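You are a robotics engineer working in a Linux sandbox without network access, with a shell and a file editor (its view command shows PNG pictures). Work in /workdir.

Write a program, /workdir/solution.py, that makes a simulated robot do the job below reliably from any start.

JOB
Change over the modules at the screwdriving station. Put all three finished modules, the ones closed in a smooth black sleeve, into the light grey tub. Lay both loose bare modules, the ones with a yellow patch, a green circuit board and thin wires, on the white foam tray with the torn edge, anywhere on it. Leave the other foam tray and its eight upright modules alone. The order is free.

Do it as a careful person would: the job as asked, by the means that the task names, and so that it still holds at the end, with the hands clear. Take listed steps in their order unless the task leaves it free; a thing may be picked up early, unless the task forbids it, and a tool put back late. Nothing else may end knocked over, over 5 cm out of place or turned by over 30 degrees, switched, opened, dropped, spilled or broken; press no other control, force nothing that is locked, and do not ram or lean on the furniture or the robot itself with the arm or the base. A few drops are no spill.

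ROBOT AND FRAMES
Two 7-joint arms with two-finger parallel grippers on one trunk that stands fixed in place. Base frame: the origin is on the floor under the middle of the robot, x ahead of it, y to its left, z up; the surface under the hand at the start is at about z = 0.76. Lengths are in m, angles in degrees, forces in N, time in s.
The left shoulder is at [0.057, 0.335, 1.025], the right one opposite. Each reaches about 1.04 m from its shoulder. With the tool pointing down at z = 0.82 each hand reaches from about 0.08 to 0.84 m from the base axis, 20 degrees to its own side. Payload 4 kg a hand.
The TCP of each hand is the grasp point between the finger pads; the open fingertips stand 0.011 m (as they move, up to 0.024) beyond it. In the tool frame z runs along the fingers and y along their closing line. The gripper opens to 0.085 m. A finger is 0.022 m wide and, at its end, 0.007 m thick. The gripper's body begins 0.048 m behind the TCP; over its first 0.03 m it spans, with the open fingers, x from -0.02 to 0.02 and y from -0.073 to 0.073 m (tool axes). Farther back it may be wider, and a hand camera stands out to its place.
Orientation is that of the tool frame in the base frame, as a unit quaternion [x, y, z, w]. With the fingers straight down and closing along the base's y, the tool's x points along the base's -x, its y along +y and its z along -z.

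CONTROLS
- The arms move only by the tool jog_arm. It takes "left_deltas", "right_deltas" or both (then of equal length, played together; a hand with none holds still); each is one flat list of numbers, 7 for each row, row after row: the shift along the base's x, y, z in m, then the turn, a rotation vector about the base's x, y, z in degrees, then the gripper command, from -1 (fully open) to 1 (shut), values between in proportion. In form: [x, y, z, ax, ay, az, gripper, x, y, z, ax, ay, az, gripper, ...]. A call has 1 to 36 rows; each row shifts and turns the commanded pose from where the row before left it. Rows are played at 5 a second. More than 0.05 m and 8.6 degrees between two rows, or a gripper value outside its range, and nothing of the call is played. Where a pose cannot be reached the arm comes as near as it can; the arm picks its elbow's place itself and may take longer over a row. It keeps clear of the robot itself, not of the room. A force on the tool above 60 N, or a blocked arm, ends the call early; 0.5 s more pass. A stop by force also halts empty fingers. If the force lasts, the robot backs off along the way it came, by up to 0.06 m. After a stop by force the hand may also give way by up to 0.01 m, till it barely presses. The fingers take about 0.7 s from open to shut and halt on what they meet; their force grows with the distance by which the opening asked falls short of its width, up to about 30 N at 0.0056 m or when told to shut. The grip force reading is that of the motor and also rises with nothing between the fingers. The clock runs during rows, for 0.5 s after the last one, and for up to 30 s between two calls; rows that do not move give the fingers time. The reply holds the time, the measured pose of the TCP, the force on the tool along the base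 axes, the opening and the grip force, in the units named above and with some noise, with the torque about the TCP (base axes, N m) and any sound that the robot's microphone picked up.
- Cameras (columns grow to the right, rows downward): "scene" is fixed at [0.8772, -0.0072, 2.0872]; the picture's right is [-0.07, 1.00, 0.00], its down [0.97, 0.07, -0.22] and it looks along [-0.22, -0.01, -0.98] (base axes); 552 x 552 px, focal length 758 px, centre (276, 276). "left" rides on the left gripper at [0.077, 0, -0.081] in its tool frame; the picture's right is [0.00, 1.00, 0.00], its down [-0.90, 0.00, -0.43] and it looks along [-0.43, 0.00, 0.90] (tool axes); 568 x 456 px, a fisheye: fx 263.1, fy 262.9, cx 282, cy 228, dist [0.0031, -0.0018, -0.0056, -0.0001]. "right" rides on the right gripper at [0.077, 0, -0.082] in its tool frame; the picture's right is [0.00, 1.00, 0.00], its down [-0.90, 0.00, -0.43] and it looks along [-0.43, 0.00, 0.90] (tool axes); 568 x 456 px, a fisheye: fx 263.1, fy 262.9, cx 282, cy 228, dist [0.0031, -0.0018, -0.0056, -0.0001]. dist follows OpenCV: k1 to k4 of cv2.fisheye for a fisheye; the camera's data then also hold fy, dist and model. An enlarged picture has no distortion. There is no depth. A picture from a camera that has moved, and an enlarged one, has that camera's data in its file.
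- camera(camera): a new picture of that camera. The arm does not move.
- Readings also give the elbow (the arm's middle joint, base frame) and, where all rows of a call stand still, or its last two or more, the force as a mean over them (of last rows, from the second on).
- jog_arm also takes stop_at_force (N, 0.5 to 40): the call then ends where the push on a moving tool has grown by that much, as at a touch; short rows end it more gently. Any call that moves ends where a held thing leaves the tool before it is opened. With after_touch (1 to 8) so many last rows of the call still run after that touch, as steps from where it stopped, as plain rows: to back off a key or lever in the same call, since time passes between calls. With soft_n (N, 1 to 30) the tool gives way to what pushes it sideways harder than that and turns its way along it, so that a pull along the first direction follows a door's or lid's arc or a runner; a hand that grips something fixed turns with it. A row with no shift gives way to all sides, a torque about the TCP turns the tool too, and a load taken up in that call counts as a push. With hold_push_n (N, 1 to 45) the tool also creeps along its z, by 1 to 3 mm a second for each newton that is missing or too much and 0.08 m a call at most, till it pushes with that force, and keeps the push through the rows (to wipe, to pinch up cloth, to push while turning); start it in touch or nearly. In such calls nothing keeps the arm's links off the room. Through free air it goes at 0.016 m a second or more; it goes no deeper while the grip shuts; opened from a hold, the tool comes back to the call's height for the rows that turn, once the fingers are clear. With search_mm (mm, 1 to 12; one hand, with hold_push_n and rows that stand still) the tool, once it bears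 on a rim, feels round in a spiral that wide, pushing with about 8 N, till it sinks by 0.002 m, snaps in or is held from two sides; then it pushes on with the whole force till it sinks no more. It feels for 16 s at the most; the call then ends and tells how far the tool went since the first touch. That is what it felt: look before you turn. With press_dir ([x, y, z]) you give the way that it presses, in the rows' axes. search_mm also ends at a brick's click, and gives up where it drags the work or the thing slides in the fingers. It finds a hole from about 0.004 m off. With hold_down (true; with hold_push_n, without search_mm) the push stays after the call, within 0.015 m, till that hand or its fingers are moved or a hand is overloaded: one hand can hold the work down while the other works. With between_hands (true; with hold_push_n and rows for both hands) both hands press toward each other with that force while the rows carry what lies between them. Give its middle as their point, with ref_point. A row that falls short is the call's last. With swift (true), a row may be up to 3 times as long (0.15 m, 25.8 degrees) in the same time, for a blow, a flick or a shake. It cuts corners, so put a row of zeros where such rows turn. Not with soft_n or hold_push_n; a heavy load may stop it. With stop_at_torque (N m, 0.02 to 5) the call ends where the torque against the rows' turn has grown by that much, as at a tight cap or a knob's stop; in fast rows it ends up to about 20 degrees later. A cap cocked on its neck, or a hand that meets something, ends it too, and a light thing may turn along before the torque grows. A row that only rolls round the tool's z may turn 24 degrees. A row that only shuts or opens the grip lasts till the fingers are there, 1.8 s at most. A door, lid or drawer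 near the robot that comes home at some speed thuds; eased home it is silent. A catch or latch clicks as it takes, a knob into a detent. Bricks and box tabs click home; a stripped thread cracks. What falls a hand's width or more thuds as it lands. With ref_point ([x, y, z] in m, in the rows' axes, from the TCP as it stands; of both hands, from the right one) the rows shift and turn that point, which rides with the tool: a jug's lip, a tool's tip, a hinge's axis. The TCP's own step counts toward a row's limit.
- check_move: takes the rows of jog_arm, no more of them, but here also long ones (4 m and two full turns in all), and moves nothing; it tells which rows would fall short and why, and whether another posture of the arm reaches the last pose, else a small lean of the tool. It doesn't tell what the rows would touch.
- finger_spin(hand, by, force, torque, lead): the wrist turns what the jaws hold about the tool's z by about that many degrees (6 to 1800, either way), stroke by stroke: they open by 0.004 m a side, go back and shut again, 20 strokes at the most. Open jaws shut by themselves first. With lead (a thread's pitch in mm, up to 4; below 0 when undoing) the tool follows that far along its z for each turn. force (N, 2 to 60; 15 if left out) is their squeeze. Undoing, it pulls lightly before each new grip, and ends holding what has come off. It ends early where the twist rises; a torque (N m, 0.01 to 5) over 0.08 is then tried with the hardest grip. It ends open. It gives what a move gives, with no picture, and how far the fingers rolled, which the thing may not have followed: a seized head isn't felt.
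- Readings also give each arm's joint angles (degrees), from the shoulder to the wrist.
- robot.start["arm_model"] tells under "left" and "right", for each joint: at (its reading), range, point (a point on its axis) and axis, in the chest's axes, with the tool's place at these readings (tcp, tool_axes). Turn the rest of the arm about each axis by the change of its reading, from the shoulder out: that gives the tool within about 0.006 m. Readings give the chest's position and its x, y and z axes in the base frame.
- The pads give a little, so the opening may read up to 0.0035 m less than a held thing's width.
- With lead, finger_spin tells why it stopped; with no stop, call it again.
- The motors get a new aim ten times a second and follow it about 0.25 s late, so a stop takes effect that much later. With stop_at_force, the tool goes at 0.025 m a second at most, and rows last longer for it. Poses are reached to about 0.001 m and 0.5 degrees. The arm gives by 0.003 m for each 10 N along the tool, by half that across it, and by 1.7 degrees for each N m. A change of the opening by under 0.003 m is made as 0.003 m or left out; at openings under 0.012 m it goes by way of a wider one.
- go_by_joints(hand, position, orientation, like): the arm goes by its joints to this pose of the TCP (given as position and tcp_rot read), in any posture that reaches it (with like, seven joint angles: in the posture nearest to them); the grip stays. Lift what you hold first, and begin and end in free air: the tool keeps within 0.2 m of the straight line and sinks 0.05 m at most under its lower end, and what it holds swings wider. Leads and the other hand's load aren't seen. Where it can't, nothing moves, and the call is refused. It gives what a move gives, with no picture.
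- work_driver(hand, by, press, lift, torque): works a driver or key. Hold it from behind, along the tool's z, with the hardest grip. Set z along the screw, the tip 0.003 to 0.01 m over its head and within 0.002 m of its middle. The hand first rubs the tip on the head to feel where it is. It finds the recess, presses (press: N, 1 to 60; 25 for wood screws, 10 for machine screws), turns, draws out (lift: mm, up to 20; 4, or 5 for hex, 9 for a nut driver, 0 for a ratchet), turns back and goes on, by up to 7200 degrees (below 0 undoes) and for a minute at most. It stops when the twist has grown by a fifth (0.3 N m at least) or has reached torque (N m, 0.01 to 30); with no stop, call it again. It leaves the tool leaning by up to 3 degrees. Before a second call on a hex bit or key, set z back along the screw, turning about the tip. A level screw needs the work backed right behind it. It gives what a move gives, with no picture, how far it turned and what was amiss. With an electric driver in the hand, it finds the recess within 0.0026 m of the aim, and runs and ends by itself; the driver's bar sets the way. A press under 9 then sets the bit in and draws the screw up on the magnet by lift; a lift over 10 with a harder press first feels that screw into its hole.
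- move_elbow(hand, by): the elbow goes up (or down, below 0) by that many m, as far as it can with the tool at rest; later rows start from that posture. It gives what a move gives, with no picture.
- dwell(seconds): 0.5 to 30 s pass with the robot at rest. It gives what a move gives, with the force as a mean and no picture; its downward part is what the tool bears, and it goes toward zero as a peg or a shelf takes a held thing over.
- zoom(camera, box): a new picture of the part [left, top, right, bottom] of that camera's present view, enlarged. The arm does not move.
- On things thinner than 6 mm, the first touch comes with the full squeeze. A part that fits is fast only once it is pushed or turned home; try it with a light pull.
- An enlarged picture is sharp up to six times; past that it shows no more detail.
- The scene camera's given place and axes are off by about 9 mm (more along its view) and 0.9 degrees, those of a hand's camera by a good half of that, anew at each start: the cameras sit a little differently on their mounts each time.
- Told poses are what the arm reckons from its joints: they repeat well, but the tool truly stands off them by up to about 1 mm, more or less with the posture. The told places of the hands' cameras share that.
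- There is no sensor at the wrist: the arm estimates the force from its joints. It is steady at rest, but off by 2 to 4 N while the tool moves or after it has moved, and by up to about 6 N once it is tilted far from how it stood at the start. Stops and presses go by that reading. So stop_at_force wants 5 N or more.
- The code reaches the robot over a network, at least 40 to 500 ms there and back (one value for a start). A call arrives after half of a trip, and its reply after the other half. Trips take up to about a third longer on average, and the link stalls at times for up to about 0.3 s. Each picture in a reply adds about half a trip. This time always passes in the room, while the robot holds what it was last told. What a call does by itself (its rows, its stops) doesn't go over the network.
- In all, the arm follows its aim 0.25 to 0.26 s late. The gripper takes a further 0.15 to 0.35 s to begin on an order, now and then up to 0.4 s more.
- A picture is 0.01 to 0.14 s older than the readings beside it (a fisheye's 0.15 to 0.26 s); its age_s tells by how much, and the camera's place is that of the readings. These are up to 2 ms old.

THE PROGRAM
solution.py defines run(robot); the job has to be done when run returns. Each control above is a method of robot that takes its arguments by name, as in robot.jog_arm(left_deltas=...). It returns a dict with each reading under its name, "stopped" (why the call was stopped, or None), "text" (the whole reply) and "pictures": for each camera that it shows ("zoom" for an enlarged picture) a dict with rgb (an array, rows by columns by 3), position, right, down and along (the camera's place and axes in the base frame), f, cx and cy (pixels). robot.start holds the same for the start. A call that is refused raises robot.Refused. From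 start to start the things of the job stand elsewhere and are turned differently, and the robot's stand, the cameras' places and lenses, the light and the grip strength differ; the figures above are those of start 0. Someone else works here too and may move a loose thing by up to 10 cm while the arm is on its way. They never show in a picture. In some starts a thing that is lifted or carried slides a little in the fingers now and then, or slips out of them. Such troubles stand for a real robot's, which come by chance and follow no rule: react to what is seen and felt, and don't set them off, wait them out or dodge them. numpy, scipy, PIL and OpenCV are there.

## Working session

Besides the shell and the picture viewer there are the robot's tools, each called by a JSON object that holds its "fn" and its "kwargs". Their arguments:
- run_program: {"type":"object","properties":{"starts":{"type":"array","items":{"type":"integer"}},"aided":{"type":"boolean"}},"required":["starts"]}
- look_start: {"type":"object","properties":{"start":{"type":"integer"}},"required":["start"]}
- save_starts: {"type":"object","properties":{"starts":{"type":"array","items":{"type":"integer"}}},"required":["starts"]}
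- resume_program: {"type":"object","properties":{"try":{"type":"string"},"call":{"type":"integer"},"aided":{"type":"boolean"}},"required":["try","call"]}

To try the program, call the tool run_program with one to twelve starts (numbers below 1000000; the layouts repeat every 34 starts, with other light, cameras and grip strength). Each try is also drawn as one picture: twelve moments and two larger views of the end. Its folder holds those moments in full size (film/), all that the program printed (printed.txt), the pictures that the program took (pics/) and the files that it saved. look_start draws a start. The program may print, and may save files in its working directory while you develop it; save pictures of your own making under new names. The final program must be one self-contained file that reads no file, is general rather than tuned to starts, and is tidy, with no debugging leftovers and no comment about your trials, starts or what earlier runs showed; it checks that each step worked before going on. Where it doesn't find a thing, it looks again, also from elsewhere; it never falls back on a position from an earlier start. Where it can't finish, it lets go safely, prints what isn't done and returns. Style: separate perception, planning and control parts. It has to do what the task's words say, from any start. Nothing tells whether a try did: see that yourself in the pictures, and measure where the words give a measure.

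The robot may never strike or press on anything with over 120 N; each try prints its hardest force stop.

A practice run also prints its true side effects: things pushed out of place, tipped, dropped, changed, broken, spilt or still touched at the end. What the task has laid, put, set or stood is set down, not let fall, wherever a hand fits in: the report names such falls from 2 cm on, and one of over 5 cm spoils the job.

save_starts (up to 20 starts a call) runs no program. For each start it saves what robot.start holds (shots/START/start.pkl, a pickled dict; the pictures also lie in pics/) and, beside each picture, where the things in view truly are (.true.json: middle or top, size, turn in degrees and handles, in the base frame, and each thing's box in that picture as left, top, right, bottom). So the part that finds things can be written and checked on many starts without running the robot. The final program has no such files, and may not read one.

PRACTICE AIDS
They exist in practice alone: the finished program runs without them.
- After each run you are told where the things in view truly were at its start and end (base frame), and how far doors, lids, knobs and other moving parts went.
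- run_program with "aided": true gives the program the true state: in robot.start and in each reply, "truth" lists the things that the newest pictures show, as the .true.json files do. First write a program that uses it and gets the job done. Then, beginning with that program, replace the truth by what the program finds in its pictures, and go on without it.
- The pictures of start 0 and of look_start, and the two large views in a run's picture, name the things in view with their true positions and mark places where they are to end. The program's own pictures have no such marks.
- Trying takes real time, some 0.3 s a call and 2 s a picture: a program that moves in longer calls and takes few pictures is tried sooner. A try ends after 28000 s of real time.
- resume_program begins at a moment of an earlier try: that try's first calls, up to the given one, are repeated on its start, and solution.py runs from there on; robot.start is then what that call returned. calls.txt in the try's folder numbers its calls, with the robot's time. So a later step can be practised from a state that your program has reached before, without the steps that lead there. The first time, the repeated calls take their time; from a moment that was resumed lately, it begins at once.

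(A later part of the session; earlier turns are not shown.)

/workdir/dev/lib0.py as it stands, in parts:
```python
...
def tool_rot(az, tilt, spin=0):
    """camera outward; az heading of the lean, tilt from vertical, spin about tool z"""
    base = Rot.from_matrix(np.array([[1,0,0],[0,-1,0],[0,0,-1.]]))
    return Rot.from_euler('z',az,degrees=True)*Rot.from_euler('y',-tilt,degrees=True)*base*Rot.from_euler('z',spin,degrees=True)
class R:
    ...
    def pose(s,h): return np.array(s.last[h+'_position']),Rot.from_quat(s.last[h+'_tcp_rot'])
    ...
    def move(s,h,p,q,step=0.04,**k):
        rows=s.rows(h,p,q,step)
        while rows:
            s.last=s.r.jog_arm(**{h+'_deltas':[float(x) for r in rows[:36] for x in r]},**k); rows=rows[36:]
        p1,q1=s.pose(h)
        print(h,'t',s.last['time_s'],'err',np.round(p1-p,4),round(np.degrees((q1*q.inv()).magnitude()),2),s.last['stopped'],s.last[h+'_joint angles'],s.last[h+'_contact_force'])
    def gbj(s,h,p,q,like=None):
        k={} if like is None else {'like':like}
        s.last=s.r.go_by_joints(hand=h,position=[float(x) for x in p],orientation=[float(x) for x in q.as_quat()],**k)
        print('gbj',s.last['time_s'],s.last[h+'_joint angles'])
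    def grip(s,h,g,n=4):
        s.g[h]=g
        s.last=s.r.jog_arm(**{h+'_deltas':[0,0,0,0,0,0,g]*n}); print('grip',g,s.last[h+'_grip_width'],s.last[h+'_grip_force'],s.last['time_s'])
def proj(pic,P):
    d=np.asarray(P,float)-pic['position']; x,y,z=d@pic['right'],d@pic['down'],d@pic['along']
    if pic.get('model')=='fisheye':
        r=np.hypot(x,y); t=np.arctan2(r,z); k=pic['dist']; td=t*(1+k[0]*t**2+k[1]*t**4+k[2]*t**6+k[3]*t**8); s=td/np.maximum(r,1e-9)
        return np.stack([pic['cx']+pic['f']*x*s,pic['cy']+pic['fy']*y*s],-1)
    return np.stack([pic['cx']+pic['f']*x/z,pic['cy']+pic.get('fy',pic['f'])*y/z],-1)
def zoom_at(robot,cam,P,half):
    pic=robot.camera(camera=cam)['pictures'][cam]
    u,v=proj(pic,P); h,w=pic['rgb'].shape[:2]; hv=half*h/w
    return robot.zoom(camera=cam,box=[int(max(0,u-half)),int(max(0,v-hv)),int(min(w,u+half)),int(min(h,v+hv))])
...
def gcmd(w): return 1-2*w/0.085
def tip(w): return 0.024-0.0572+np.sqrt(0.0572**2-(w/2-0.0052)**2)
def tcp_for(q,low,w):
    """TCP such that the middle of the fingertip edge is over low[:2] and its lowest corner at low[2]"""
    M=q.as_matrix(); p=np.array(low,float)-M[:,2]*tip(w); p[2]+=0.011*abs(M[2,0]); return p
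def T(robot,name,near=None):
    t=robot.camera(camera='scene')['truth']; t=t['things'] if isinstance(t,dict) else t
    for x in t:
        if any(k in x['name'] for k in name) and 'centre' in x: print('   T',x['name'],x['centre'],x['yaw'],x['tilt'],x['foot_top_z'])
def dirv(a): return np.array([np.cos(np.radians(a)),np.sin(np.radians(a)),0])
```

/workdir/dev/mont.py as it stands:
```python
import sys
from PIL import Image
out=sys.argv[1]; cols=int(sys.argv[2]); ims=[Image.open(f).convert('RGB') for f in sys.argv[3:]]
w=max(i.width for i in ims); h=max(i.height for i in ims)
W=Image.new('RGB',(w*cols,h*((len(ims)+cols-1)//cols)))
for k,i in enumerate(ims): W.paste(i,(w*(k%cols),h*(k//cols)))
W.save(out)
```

```bash
cd /workdir; cut -c1-200 runs/004_start0/printed.txt | head -75; python3 dev/mont.py pics/a.png 3 $(ls runs/004_start0/pics/*_{left,right}.png | grep -v 000_ | sort)
```

```text
gbj 8.0 [45.8, 21.1, 29.6, 108.1, -12.3, 29.0, -0.5]
grip 0.05882352941176472 0.0403 0.2 10.3
right t 11.9 err [ 0.     -0.0004 -0.0005] 0.02 None [31.7, 46.2, 19.5, 90.1, -19.3, 47.0, 5.5] [-1.0, -0.7, -0.5]
right t 14.4 err [ 0.0005 -0.0002  0.0058] 0.16 stopped in row 10 (right hand): the force on the tool changed by as much as was asked; the commanded pose now lies on the row's line, as far along as th
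['time_s: 14.4', 'left_position: [0.4176, 0.1915, 1.091]', 'left_tcp_rot: [0.001, 1.0, 0.0, 0.0]'] stopped in row 10 (right hand): the force on the tool changed by as much as was asked; the commanded 
tip z at stop 0.7608478507205376
right t 15.3 err [-0.001  -0.0004  0.0003] 0.26 None [32.2, 41.7, 20.6, 88.3, -17.2, 53.2, 3.9] [-0.1, -1.1, -1.5]
right t 17.0 err [ 0.0005  0.0003 -0.0001] 0.49 None [29.0, 37.7, 5.6, 123.1, -25.5, -10.6, 10.6] [-1.4, 2.5, 1.6]
right t 19.4 err [0.0008 0.     0.006 ] 0.45 stopped in row 9 (right hand): the force on the tool changed by as much as was asked; the commanded pose now lies on the row's line, as far along as the to
['time_s: 19.4', 'left_position: [0.4176, 0.1915, 1.091]', 'left_tcp_rot: [0.001, 1.0, 0.0, 0.0]'] stopped in row 9 (right hand): the force on the tool changed by as much as was asked; the commanded p
tip z at stop 0.7610022785159388
right t 20.5 err [-0.0005  0.0003  0.    ] 0.53 None [32.8, 30.7, 11.3, 122.6, -26.1, -2.7, 11.9] [-0.2, 0.6, 0.1]
grip -0.5294117647058822 0.0651 0.1 22.4
right t 24.4 err [-0.0004 -0.001   0.0005] 0.13 None [29.0, 56.5, 5.4, 52.5, -4.8, 71.3, 17.6] [-0.6, 0.2, 0.0]
right t 25.7 err [-0.0002  0.0005 -0.0002] 0.17 None [28.9, 60.4, 5.0, 55.7, -4.9, 64.0, 17.7] [0.0, -0.6, -0.1]
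grip 1 0.0465 29.7 27.8
right t 28.9 err [-0.0003 -0.0007 -0.0003] 0.13 None [28.7, 56.5, 5.0, 52.6, -4.4, 71.1, 17.4] [0.4, 0.2, -0.7]
   T sleeved module [0.639, -0.036, 0.828] 132.0 0 [0.82, 0.837]
0.0465 [0.4, 0.2, -0.7]
right t 30.2 err [0.0002 0.001  0.0002] 0.2 None [28.8, 60.5, 4.5, 55.4, -4.4, 64.2, 17.5] [-0.9, -0.7, 0.6]
grip -0.5294117647058822 0.0648 0.0 32.1
right t 33.1 err [0.0006 0.0004 0.0002] 0.23 None [28.7, 56.8, 4.6, 51.8, -4.0, 71.7, 17.0] [-0.1, -0.8, -0.8]
right t 35.5 err [ 0.0001 -0.0005  0.0001] 0.23 None [21.1, 12.2, 19.4, 116.7, -5.8, 31.8, 1.3] [-0.2, 1.3, -0.1]
   T sleeved module [0.638, -0.036, 0.769] 133.0 0 [0.76, 0.777]
gbj 41.9 [48.4, 30.1, 37.3, 96.3, -31.5, 37.1, 23.0]
grip -0.2941176470588234 0.0553 0.0 43.7
left t 45.4 err [-0.0005 -0.0003 -0.0003] 0.38 None [38.1, 45.8, 17.4, 83.0, -38.5, 33.9, 48.1] [3.0, -0.5, -0.2]
left t 46.5 err [-0.0003 -0.0005  0.0003] 0.03 None [35.0, 50.9, 11.9, 84.7, -41.1, 26.5, 52.9] [0.1, -0.1, 1.2]
grip 1 0.0353 29.9 48.7
left t 49.7 err [ 0.0003  0.0004 -0.0002] 0.08 None [37.2, 45.8, 16.1, 82.7, -37.1, 33.9, 47.7] [-0.1, 0.1, 0.3]
   T sleeved module [0.64, -0.035, 0.828] 132.0 0 [0.819, 0.837]
left t 51.8 err [-0.0005 -0.0001  0.0007] 0.61 None [36.1, 62.6, 44.0, 50.9, -36.2, 52.9, -6.4] [2.2, 0.7, 0.2]
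left t 52.8 err [ 0.0009 -0.0006  0.0002] 0.17 None [36.3, 67.2, 43.6, 52.8, -39.2, 47.8, -5.5] [-0.1, -1.4, 1.3]
left t 56.3 err [ 0.0006 -0.0003  0.008 ] 0.17 stopped in row 15 (left hand): the force on the tool changed by as much as was asked; the commanded pose now lies on the row's line, as far along as the 
tip z at stop 0.7680125578643814
   T pass tub [0.816, 0.102, 0.777] -87.0 0 [0.76, 0.795]
   T sleeved module [0.82, 0.103, 0.773] -177.0 0 [0.764, 0.782]
grip 0.05882352941176472 0.0399 0.0 58.2
left t 59.2 err [0.     0.0003 0.0001] 0.41 None [35.7, 63.9, 43.9, 50.2, -36.8, 53.1, -6.7] [0.9, -1.1, -1.5]
   T pass tub [0.816, 0.102, 0.777] -87.0 0 [0.76, 0.795]
   T sleeved module [0.82, 0.103, 0.773] -177.0 0 [0.764, 0.782]
grip 1 0.0 23.3 61.5
left t 62.2 err [0.0002 0.0004 0.0004] 0.24 None [37.4, 65.6, 44.9, 45.9, -35.7, 55.2, -11.4] [3.7, 0.4, -0.7]
left t 65.1 err [-0.0002 -0.0016 -0.0007] 0.1 None [37.9, 69.7, 44.0, 48.8, -38.3, 48.9, -10.0] [1.7, -0.2, -0.8]
left t 67.5 err [-0.0003  0.0004  0.0005] 0.1 None [36.1, 67.3, 42.1, 54.1, -38.6, 45.8, -5.2] [1.4, 1.6, 2.1]
   T pass tub [0.816, 0.102, 0.777] -87.0 0 [0.76, 0.795]
   T sleeved module [0.827, 0.125, 0.773] 161.0 0 [0.764, 0.782]
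left t 68.7 err [-0.0003 -0.0004  0.0001] 0.61 None [35.0, 66.6, 41.1, 55.3, -38.9, 45.3, -3.5] [2.7, -0.6, 0.6]
   T pass tub [0.816, 0.102, 0.777] -87.0 0 [0.76, 0.795]
   T sleeved module [0.827, 0.136, 0.773] 159.0 0 [0.764, 0.782]
left t 69.7 err [ 0.0002 -0.0003  0.0008] 0.33 None [35.1, 66.2, 41.1, 56.6, -38.7, 44.1, -2.8] [1.8, -1.7, 0.3]
   T pass tub [0.817, 0.105, 0.777] -88.0 0 [0.76, 0.795]
   T sleeved module [0.828, 0.141, 0.773] 160.0 0 [0.764, 0.782]
left t 70.7 err [-0.0002  0.0013 -0.0012] 0.5 None [35.2, 66.9, 41.6, 55.0, -38.4, 45.5, -4.3] [0.5, 1.5, -0.2]
left t 71.7 err [-0.0005 -0.0001  0.0001] 0.11 None [35.7, 62.7, 44.2, 53.3, -37.7, 51.3, -4.3] [-0.7, 0.4, -0.3]
   T pass tub [0.817, 0.106, 0.777] -87.0 0 [0.76, 0.795]
   T sleeved module [0.828, 0.141, 0.773] 161.0 0 [0.764, 0.782]
left t 73.3 err [ 0.0013 -0.0001  0.0006] 0.1 None [36.9, 64.9, 45.0, 47.6, -36.6, 54.3, -9.4] [2.7, 0.0, 0.0]
left t 76.3 err [-0.0007 -0.0004 -0.0004] 0.2 None [37.1, 68.6, 42.6, 50.9, -37.6, 47.5, -8.5] [1.9, 0.4, 0.1]
left t 77.7 err [ 0.0004  0.0009 -0.0002] 0.25 None [37.6, 69.6, 43.2, 48.3, -37.1, 49.0, -10.7] [2.2, 1.2, -1.4]
   T pass tub [0.817, 0.106, 0.777] -87.0 0 [0.76, 0.795]
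   T sleeved module [0.828, 0.141, 0.773] 161.0 0 [0.764, 0.782]
left t 78.9 err [-0.0003 -0.0001  0.0002] 0.6 None [38.0, 70.2, 43.5, 46.7, -37.0, 50.0, -12.7] [2.2, 0.9, -0.7]
   T pass tub [0.817, 0.104, 0.777] -87.0 0 [0.76, 0.795]
   T sleeved module [0.827, 0.14, 0.773] 161.0 0 [0.764, 0.782]
left t 79.9 err [ 0.0002 -0.0005  0.    ] 0.1 None [38.2, 70.9, 43.8, 45.0, -36.5, 51.0, -13.6] [1.8, -0.7, -0.5]
   T pass tub [0.816, 0.097, 0.777] -85.0 0 [0.76, 0.795]
   T sleeved module [0.825, 0.133, 0.773] 163.0 0 [0.764, 0.782]
left t 82.7 err [ 0.0004 -0.0006 -0.0005] 0.3 None [37.3, 69.6, 44.2, 49.0, -38.8, 49.4, -9.0] [1.9, 1.5, -0.9]
left t 84.7 err [-0.0004  0.0002  0.0004] 0.21 None [40.6, 66.1, 43.2, 58.4, -39.0, 44.1, -6.6] [1.3, 0.1, 0.0]
   T pass tub [0.812, 0.096, 0.777] -88.0 0 [0.76, 0.795]
   T sleeved module [0.823, 0.131, 0.773] 161.0 0 [0.764, 0.782]
left t 85.9 err [0.0006 0.     0.0006] 0.17 None [41.3, 65.2, 42.9, 60.3, -38.9, 43.6, -6.3] [2.3, -1.1, 0.9]
   T pass tub [0.805, 0.098, 0.783] -85.0 9 [0.76, 0.807]
   T sleeved module [0.815, 0.134, 0.781] 163.0 9 [0.768, 0.794]
```

View /workdir/pics/a.png

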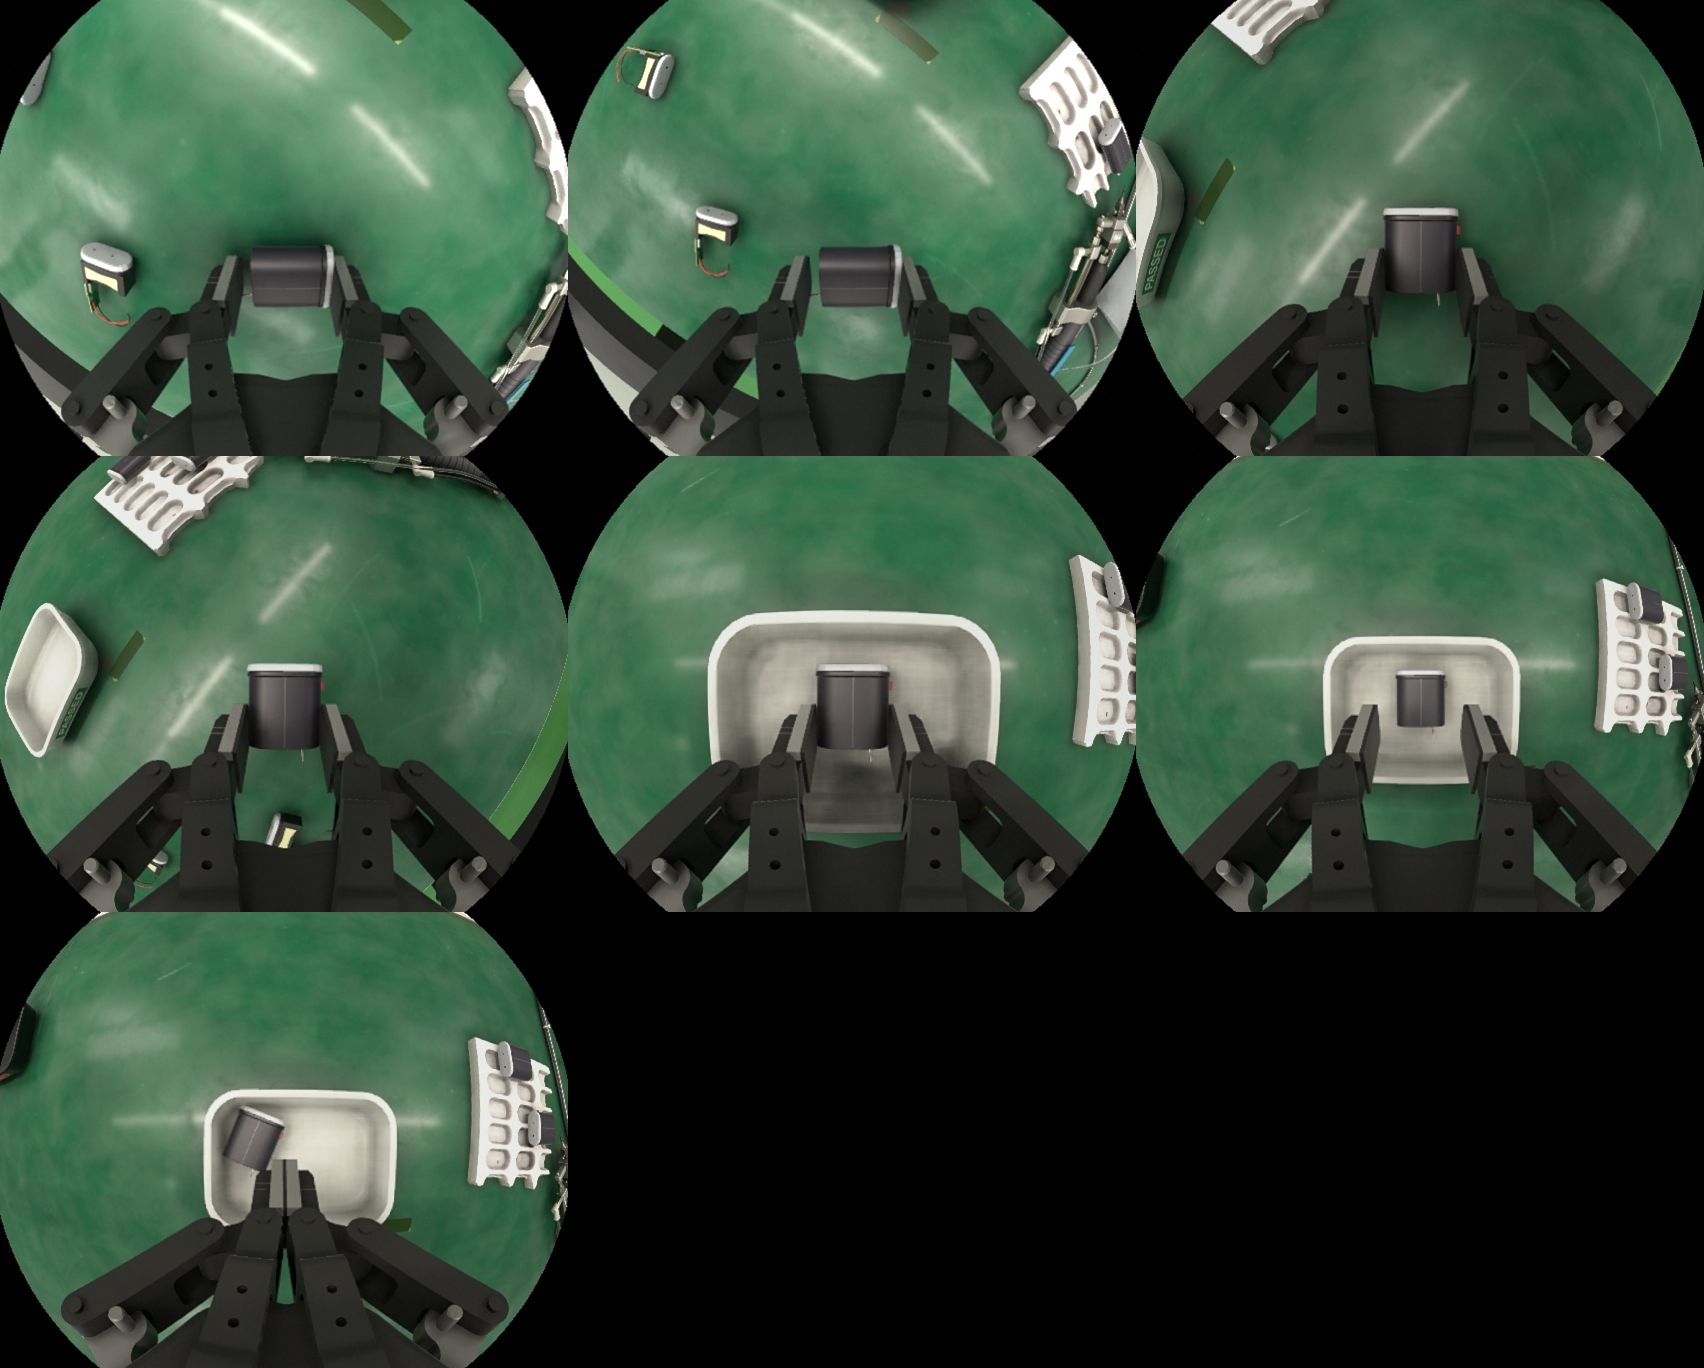

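```bash
cd /workdir; ls runs/004_start0/pics | head -12; sed -i "s/        print(h,'t',s.last\['time_s'\],'err'/        if s.last['stopped'] or np.linalg.norm(p1-p)>0.002: print(h,'t',s.last['time_s'],'err'/" dev/lib0.py
cat dev/lib0.py > solution.py; cat >> solution.py <<'EOF'
def pos(robot,name):
    t=robot.camera(camera='scene')['truth']; t=t['things'] if isinstance(t,dict) else t
    return [np.array(x['centre']) for x in t if x['name']==name]
def run(robot):
    r=R(robot); h='right'; up=np.array([0,0,0.05])
    r.gbj(h,[0.55,-0.15,0.95],tool_rot(10,25))
    # end grip behind the pin on the tray
    for body,tl,x0,h0,slot in (([0.859,-0.1535,0.774],30,-0.006,0.004,[0.62,-0.15,0.76]),([0.921,-0.1065,0.774],37,-0.004,0.005,[0.56,-0.15,0.76])):
        q=tool_rot(3,tl); off=dirv(3)*(x0+0.011*np.cos(np.radians(tl)))+[0,0,h0]; c=np.array(body)+off
        r.grip(h,gcmd(0.065),4); r.move(h,tcp_for(q,c+up,0.04),q); robot.camera(camera=h); r.move(h,tcp_for(q,c,0.04),q,step=0.02)
        r.grip(h,1,5); r.move(h,tcp_for(q,c+up,0.04),q); zoom_at(robot,h,np.array(body)+up,80); T(robot,['finished'])
        c=np.array(slot)+off
        r.move(h,tcp_for(q,c+up,0.04),q); T(robot,['finished']); r.move(h,tcp_for(q,c+[0,0,0.006],0.04),q); r.move(h,tcp_for(q,c-[0,0,0.005],0.04),q,step=0.001,stop_at_force=5)
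        r.grip(h,gcmd(0.044),4); r.move(h,tcp_for(q,c+up,0.04),q); T(robot,['finished'])
    # bare modules
    for cen,yaw,L,head,along,slot in (([0.549,0.035,0.76],-154,0.065,26,0.008,[0.885,-0.103,0.774]),([0.629,0.18,0.76],104,0.062,104,0.017,[0.85,-0.126,0.774])):
        q=tool_rot(head,32); g=np.array(cen)+dirv(yaw)*(along-L/2)+[0,0,0.002]
        r.grip(h,gcmd(0.06),4); r.move(h,tcp_for(q,g+up,0.035),q); robot.camera(camera=h); r.move(h,tcp_for(q,g,0.035),q,step=0.02)
        r.grip(h,1,5); r.move(h,tcp_for(q,g+up,0.035),q); zoom_at(robot,h,g+up,80); T(robot,['electr'])
        q=tool_rot(0,32); c=np.array(slot)+[0,0,0.002]
        r.move(h,tcp_for(q,[0.7,-0.05,0.83],0.035),q)
        r.move(h,tcp_for(q,c+up,0.035),q); T(robot,['electr']); r.move(h,tcp_for(q,c+[0,0,0.006],0.035),q); r.move(h,tcp_for(q,c-[0,0,0.008],0.035),q,step=0.001,stop_at_force=5)
        r.grip(h,gcmd(0.044),4); r.move(h,tcp_for(q,c+up,0.04),q); T(robot,['electr']); robot.camera(camera=h)
    r.move(h,[0.45,-0.35,0.95],tool_rot(0,20))
    # finger thickness against the tub's outside
    h='left'; r.gbj(h,[0.7,0.2,0.95],tool_rot(-10,20)); r.grip(h,1,5)
    q=tool_rot(3,14)
    for depth in (0.004,0.011,0.02,0.03):
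        t=pos(robot,'pass tub')[0]; t[2]=0.795-depth; t+=dirv(3)*0.004
        r.move(h,tcp_for(q,t+dirv(93)*0.09+up,0),q); r.move(h,tcp_for(q,t+dirv(93)*0.09,0),q)
        r.move(h,tcp_for(q,t+dirv(93)*0.066,0),q,step=0.004)
        t2=pos(robot,'pass tub')[0]; P,Q=r.pose(h); tp=P+Q.as_matrix()[:,2]*tip(0)
        print('depth',depth,'thick',(tp-t2)@dirv(93)-0.0625); T(robot,['pass tub'])
        r.move(h,tcp_for(q,t+dirv(93)*0.09,0),q)
    r.move(h,r.pose(h)[0]+up,q)
EOF
```

```text
000_left.json
000_left.png
000_right.json
000_right.png
000_scene.json
000_scene.png
017_right.json
017_right.png
019_scene.json
019_scene.png
020_right.json
020_right.png
```

{"fn": "run_program", "kwargs": {"starts": [0], "aided": true}}

```text
start 0: the program ran to its end; ended at 124 s after 101 calls; force stops 0; side effects: none; picture: runs/005_start0/film.png
truly, at the start (base frame, m): finished module middle [0.859, -0.157, 0.783], turned -87.0 degrees; pass tub middle [0.816, 0.102, 0.777], turned -87.0 degrees; finished module middle [0.921, -0.11, 0.783], turned -87.0 degrees; sleeved module middle [0.638, -0.035, 0.769], turned 132.0 degrees; electronics module middle [0.629, 0.18, 0.769], turned 104.0 degrees; torn foam tray top [0.871, -0.122, 0.774], turned -91.0 degrees; electronics module middle [0.549, 0.035, 0.769], turned -154.0 degrees; screwdriver direction switch middle [0.64, -0.394, 0.8], slid to -0.004 (shut -0.004, open 0.004); screwdriver trigger middle [0.688, -0.356, 0.803], turned to -0.0 degrees (shut 0.0, open 3.0); clear screw tube middle [0.749, -0.348, 0.823]; auto-feed screwdriver middle [0.726, -0.303, 0.782], turned -137.0 degrees; separator door middle [0.863, -0.323, 0.974], turned to 0.0 degrees (shut 0.0, open 110.0); feeder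 power switch middle [0.835, -0.463, 1.075], turned to 24.0 degrees (shut -24.0, open 24.0)
truly, at the end (base frame, m): finished module middle [0.7, -0.131, 0.769], turned -94.0 degrees; pass tub middle [0.822, 0.075, 0.777], turned -83.0 degrees; finished module middle [0.562, -0.155, 0.769], turned -87.0 degrees; sleeved module middle [0.638, -0.035, 0.769], turned 132.0 degrees; electronics module middle [0.866, -0.133, 0.788], turned 0.0 degrees; torn foam tray top [0.872, -0.122, 0.774], turned -91.0 degrees; electronics module middle [0.863, -0.104, 0.783], turned 180.0 degrees; tape strip middle [0.763, 0.027, 0.76], turned -88.0 degrees; screwdriver direction switch middle [0.64, -0.394, 0.8], slid to -0.004 (shut -0.004, open 0.004); screwdriver trigger middle [0.688, -0.356, 0.803], turned to -0.0 degrees (shut 0.0, open 3.0); torn foam tray middle [0.866, -0.123, 0.767], turned -91.0 degrees; auto-feed screwdriver middle [0.726, -0.303, 0.782], turned -137.0 degrees; clear screw tube middle [0.749, -0.348, 0.823]; reject tub middle [0.936, 0.491, 0.777], turned -83.0 degrees; screwdriver hose bundle middle [0.77, -0.463, 0.767]; separator door middle [0.863, -0.323, 0.974], turned to 0.0 degrees (shut 0.0, open 110.0)
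truly, parts that move: screwdriver direction switch slides from -4 (shut) to 4 (open) mm: -4 at the start, -4 to -4 on the way, -4 at the end; screwdriver trigger turns from 0 (shut) to 3 (open) degrees: -0 at the start, -0 to -0 on the way, -0 at the end; separator door turns from 0 (shut) to 110 (open) degrees: 0 at the start, 0 to 0 on the way, 0 at the end; feeder power switch turns from -24 (shut) to 24 (open) degrees: 24 at the start, 24 to 24 on the way, 24 at the end; manual feed button slides from 0 (shut) to 2 (open) mm: -0 at the start, -0 to -0 on the way, -0 at the end; change bit button slides from 0 (shut) to 2 (open) mm: -0 at the start, -0 to -0 on the way, -0 at the end
tool got [39.4, 41.5, 14.3, 125.9, -20.9, -20.8, -6.6] [-1.8, 3.0, 1.2]
grip -0.0352941176470587 0.0441 0.0 44.7
   T finished module [0.7, -0.131, 0.769] -94.0 0 [0.76, 0.777]
   T finished module [0.562, -0.155, 0.769] -87.0 0 [0.76, 0.777]
grip -0.4117647058823528 0.0598 0.0 47.5
grip 1 0.0353 29.7 53.0
   T electronics module [0.629, 0.18, 0.769] 104.0 0 [0.76, 0.777]
   T electronics module [0.55, 0.035, 0.82] -155.0 0 [0.811, 0.828]
   T electronics module [0.629, 0.18, 0.769] 104.0 0 [0.76, 0.777]
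   T electronics module [0.86, -0.103, 0.832] 179.0 0 [0.823, 0.841]
right t 61.6 err [0.0006 0.0003 0.0077] 0.3 stopped in row 13 (right hand): the force on the tool changed by as much as was asked; the commanded pose now lies on the row's line, as far along as the tool got [28.6, 70.8, 31.2, 42.4, -24.8, 40.6, -10.8] [-0.2, 1.5, 1.3]
grip -0.0352941176470587 0.0441 0.1 63.7
   T electronics module [0.629, 0.18, 0.769] 104.0 0 [0.76, 0.777]
   T electronics module [0.861, -0.103, 0.783] 179.0 0 [0.774, 0.791]
grip -0.4117647058823528 0.0598 0.2 66.7
grip 1 0.0347 29.2 74.1
   T electronics module [0.629, 0.179, 0.817] 105.0 0 [0.808, 0.826]
   T electronics module [0.861, -0.103, 0.783] 179.0 0 [0.774, 0.791]
right t 81.2 err [ 0.0001 -0.0014 -0.0015] 0.12 None [32.8, 62.1, 37.9, 56.8, -35.3, 38.8, 0.2] [0.7, 2.4, -0.4]
   T electronics module [0.865, -0.128, 0.831] 1.0 0 [0.822, 0.84]
   T electronics module [0.861, -0.103, 0.783] 179.0 0 [0.774, 0.791]
right t 82.3 err [0.0015 0.001  0.005 ] 0.68 None [32.6, 64.7, 35.9, 58.4, -36.2, 33.7, 0.9] [-0.7, 1.2, 4.7]
right t 85.9 err [-0.0003 -0.0005  0.0116] 0.43 stopped in row 15 (right hand): the force on the tool changed by as much as was asked; the commanded pose now lies on the row's line, as far along as the tool got [32.5, 65.1, 35.6, 58.7, -36.0, 33.3, 0.8] [-0.3, 1.1, 1.6]
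grip -0.0352941176470587 0.0437 0.0 87.8
   T electronics module [0.866, -0.133, 0.788] 0.0 26 [0.771, 0.805]
   T electronics module [0.863, -0.104, 0.783] 180.0 0 [0.774, 0.791]
gbj 99.5 [27.9, 39.2, 29.7, 75.5, -25.0, 50.7, 15.7]
grip 1 0.0 23.3 102.2
depth 0.004 thick 0.005882700907865704
   T pass tub [0.817, 0.1, 0.777] -86.0 0 [0.76, 0.795]
depth 0.011 thick 0.011340070838679467
   T pass tub [0.819, 0.092, 0.777] -84.0 0 [0.76, 0.795]
depth 0.02 thick 0.011450804340097126
   T pass tub [0.821, 0.084, 0.777] -83.0 0 [0.76, 0.795]
depth 0.03 thick 0.011996341734414051
   T pass tub [0.822, 0.075, 0.777] -83.0 0 [0.76, 0.795]
```

```bash
cd /workdir; sed 's/stopped in row.*tool got/STOP/' runs/005_start0/printed.txt | cut -c1-170 | head -22; python3 dev/mont.py pics/a.png 3 $(ls runs/005_start0/pics/*_zoom.png) $(ls runs/005_start0/pics/*_right.png | tail -5 | sed -n '2p;5p')
```

```text
gbj 8.0 [45.8, 21.1, 29.6, 108.1, -12.3, 29.0, -0.5]
grip -0.5294117647058822 0.0651 0.2 9.9
grip 1 0.0395 29.8 15.7
   T finished module [0.859, -0.159, 0.833] -85.0 6 [0.821, 0.844]
   T finished module [0.921, -0.109, 0.783] -87.0 0 [0.774, 0.791]
   T finished module [0.622, -0.155, 0.819] -86.0 5 [0.808, 0.83]
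   T finished module [0.921, -0.109, 0.783] -87.0 0 [0.774, 0.791]
right t 23.1 err [0.0007 0.0007 0.0061] 0.36 STOP [34.7, 43.3, 16.7, 109.5, -22.2, 0.3, -0.2] [-1.4, 1.9, 1.5]
grip -0.0352941176470587 0.0444 0.0 25.6
   T finished module [0.621, -0.155, 0.769] -86.0 0 [0.76, 0.777]
   T finished module [0.921, -0.109, 0.783] -87.0 0 [0.774, 0.791]
grip -0.5294117647058822 0.0651 0.0 28.5
grip 1 0.0388 29.7 35.6
   T finished module [0.621, -0.155, 0.769] -86.0 0 [0.76, 0.777]
   T finished module [0.922, -0.112, 0.832] -87.0 1 [0.823, 0.841]
   T finished module [0.621, -0.155, 0.769] -86.0 0 [0.76, 0.777]
   T finished module [0.561, -0.155, 0.818] -87.0 0 [0.809, 0.827]
right t 43.0 err [-0.0004 -0.0001  0.0048] 0.2 STOP [39.4, 41.5, 14.3, 125.9, -20.9, -20.8, -6.6] [-1.8, 3.0, 1.2]
grip -0.0352941176470587 0.0441 0.0 44.7
   T finished module [0.7, -0.131, 0.769] -94.0 0 [0.76, 0.777]
   T finished module [0.562, -0.155, 0.769] -87.0 0 [0.76, 0.777]
grip -0.4117647058823528 0.0598 0.0 47.5
```

View /workdir/pics/a.png

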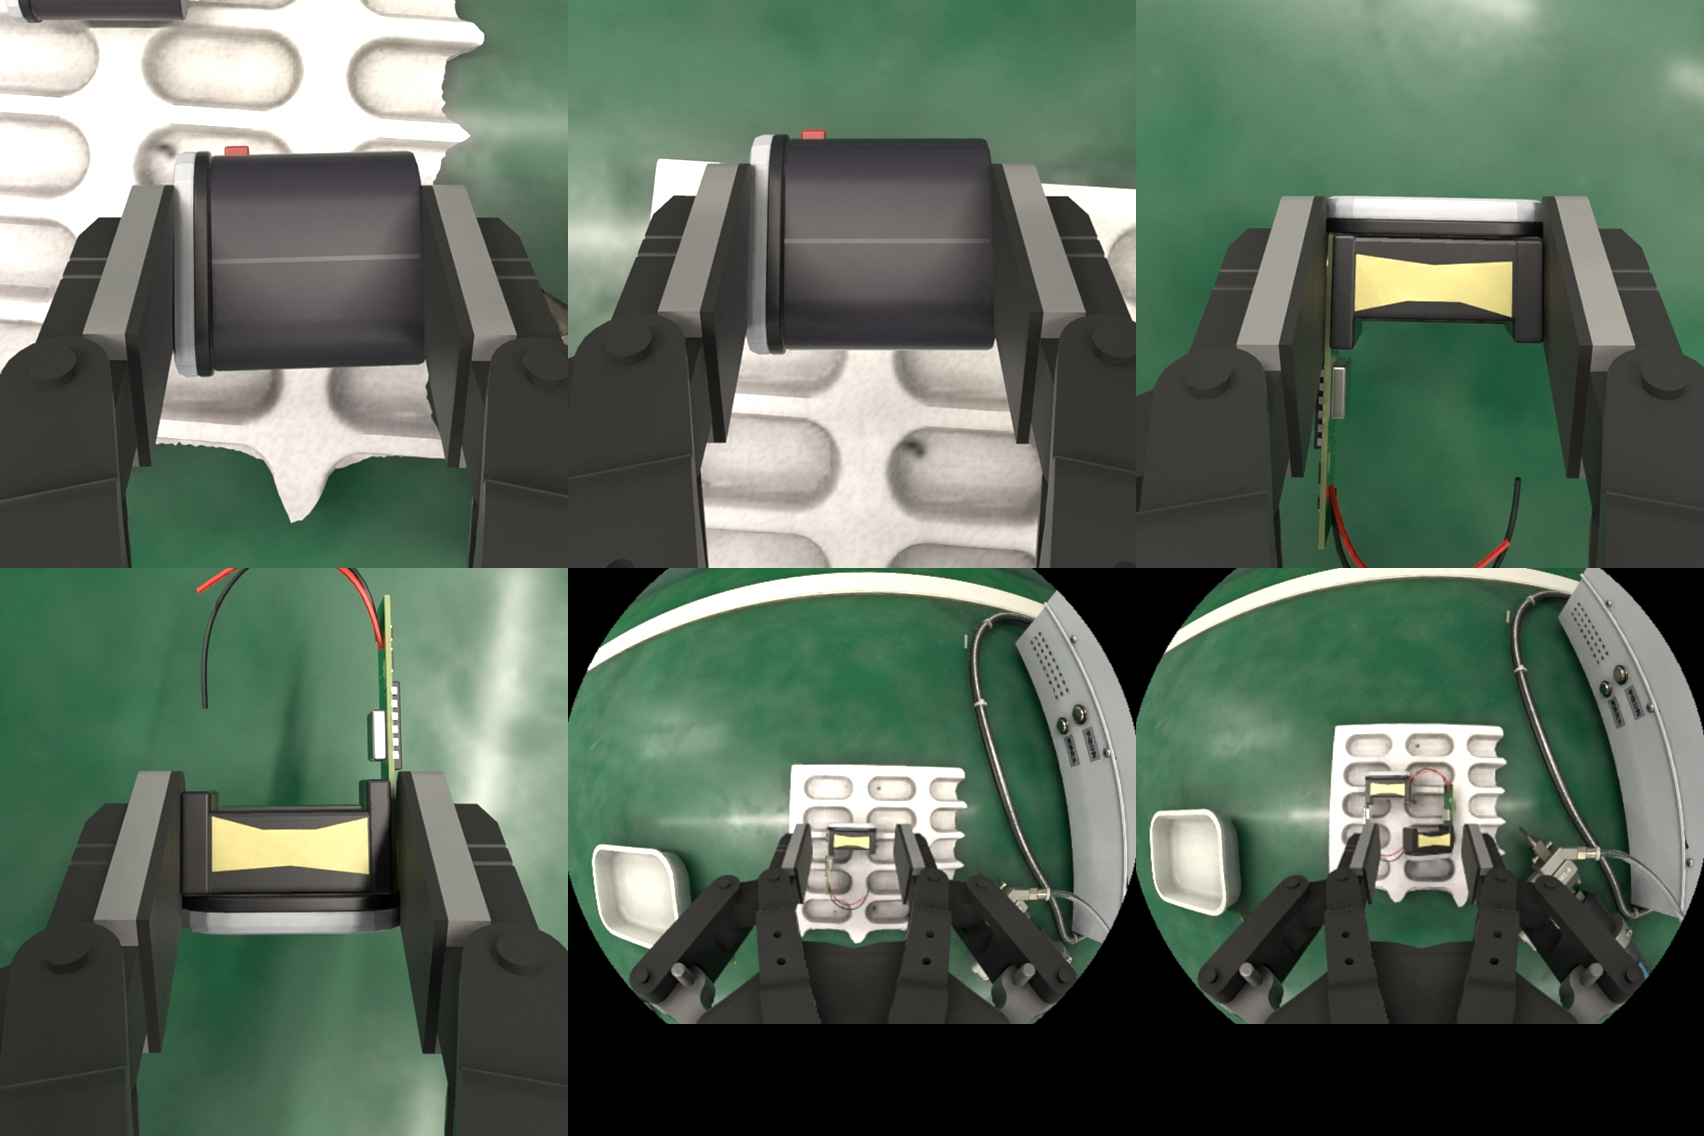

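```bash
cd /workdir; cat > dev/meas.py <<'EOF'
import sys,json,numpy as np,cv2
sys.path.insert(0,'dev')
from lib0 import proj
def load(f):
    d=json.load(open(f+'.json')); d={k:(np.array(v) if isinstance(v,list) else v) for k,v in d.items()}; d['rgb']=cv2.imread(f+'.png'); return d
def ortho(p,c,yaw,z,half,res,grid):
    n=int(2*half/res); a=(np.arange(n)-n/2+.5)*res; U,V=np.meshgrid(a,-a); y=np.radians(yaw)
    P=np.stack([c[0]+U*np.cos(y)-V*np.sin(y),c[1]+U*np.sin(y)+V*np.cos(y),0*U+z],-1)
    uv=(proj(p,P)-.5).astype(np.float32); im=cv2.remap(p['rgb'],uv[...,0],uv[...,1],cv2.INTER_CUBIC)
    for g in np.arange(-int(half/grid),int(half/grid)+1)*grid:
        k=int(round(g/res+n/2)); 
        for j in range(0,n,8):
            if 0<=k<n: im[j,k]=(0,0,255); im[k,j]=(0,0,255)
        cv2.putText(im,str(round(g*1000)),(k-8,12),0,.4,(0,255,255)); cv2.putText(im,str(round(-g*1000)),(2,k+4),0,.4,(0,255,255))
    return im
def hit(p,u,v,z):
    d=p['along']+p['right']*(u-p['cx'])/p['f']+p['down']*(v-p['cy'])/p['f']; return p['position']+d*(z-p['position'][2])/d[2]
R='runs/002_start0/pics/'
a,b,c=load(R+'001_zoom'),load(R+'002_zoom'),load(R+'003_zoom')
ims=[ortho(a,hit(a,265,296,.774),-1,.774,.08,.0002,.01),ortho(b,hit(b,273,302,.795),-87,.795,.08,.0002,.01),
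 ortho(c,hit(c,156,414,.772),132,.772,.04,.0001,.005),ortho(c,hit(c,400,232,.775),-154,.775,.06,.00015,.005)]
print(hit(a,265,296,.774),hit(b,273,302,.795),hit(c,156,414,.772),hit(c,400,232,.775))
ims=[cv2.resize(i,(800,800)) for i in ims]
cv2.imwrite('pics/a.png',np.vstack([np.hstack(ims[:2]),np.hstack(ims[2:])]))
EOF
python3 dev/meas.py
```

```text
[ 0.87664374 -0.12626415  0.774     ] [0.82396057 0.0991087  0.795     ] [ 0.65117515 -0.04003603  0.772     ] [0.58080596 0.04141775 0.775     ]
```

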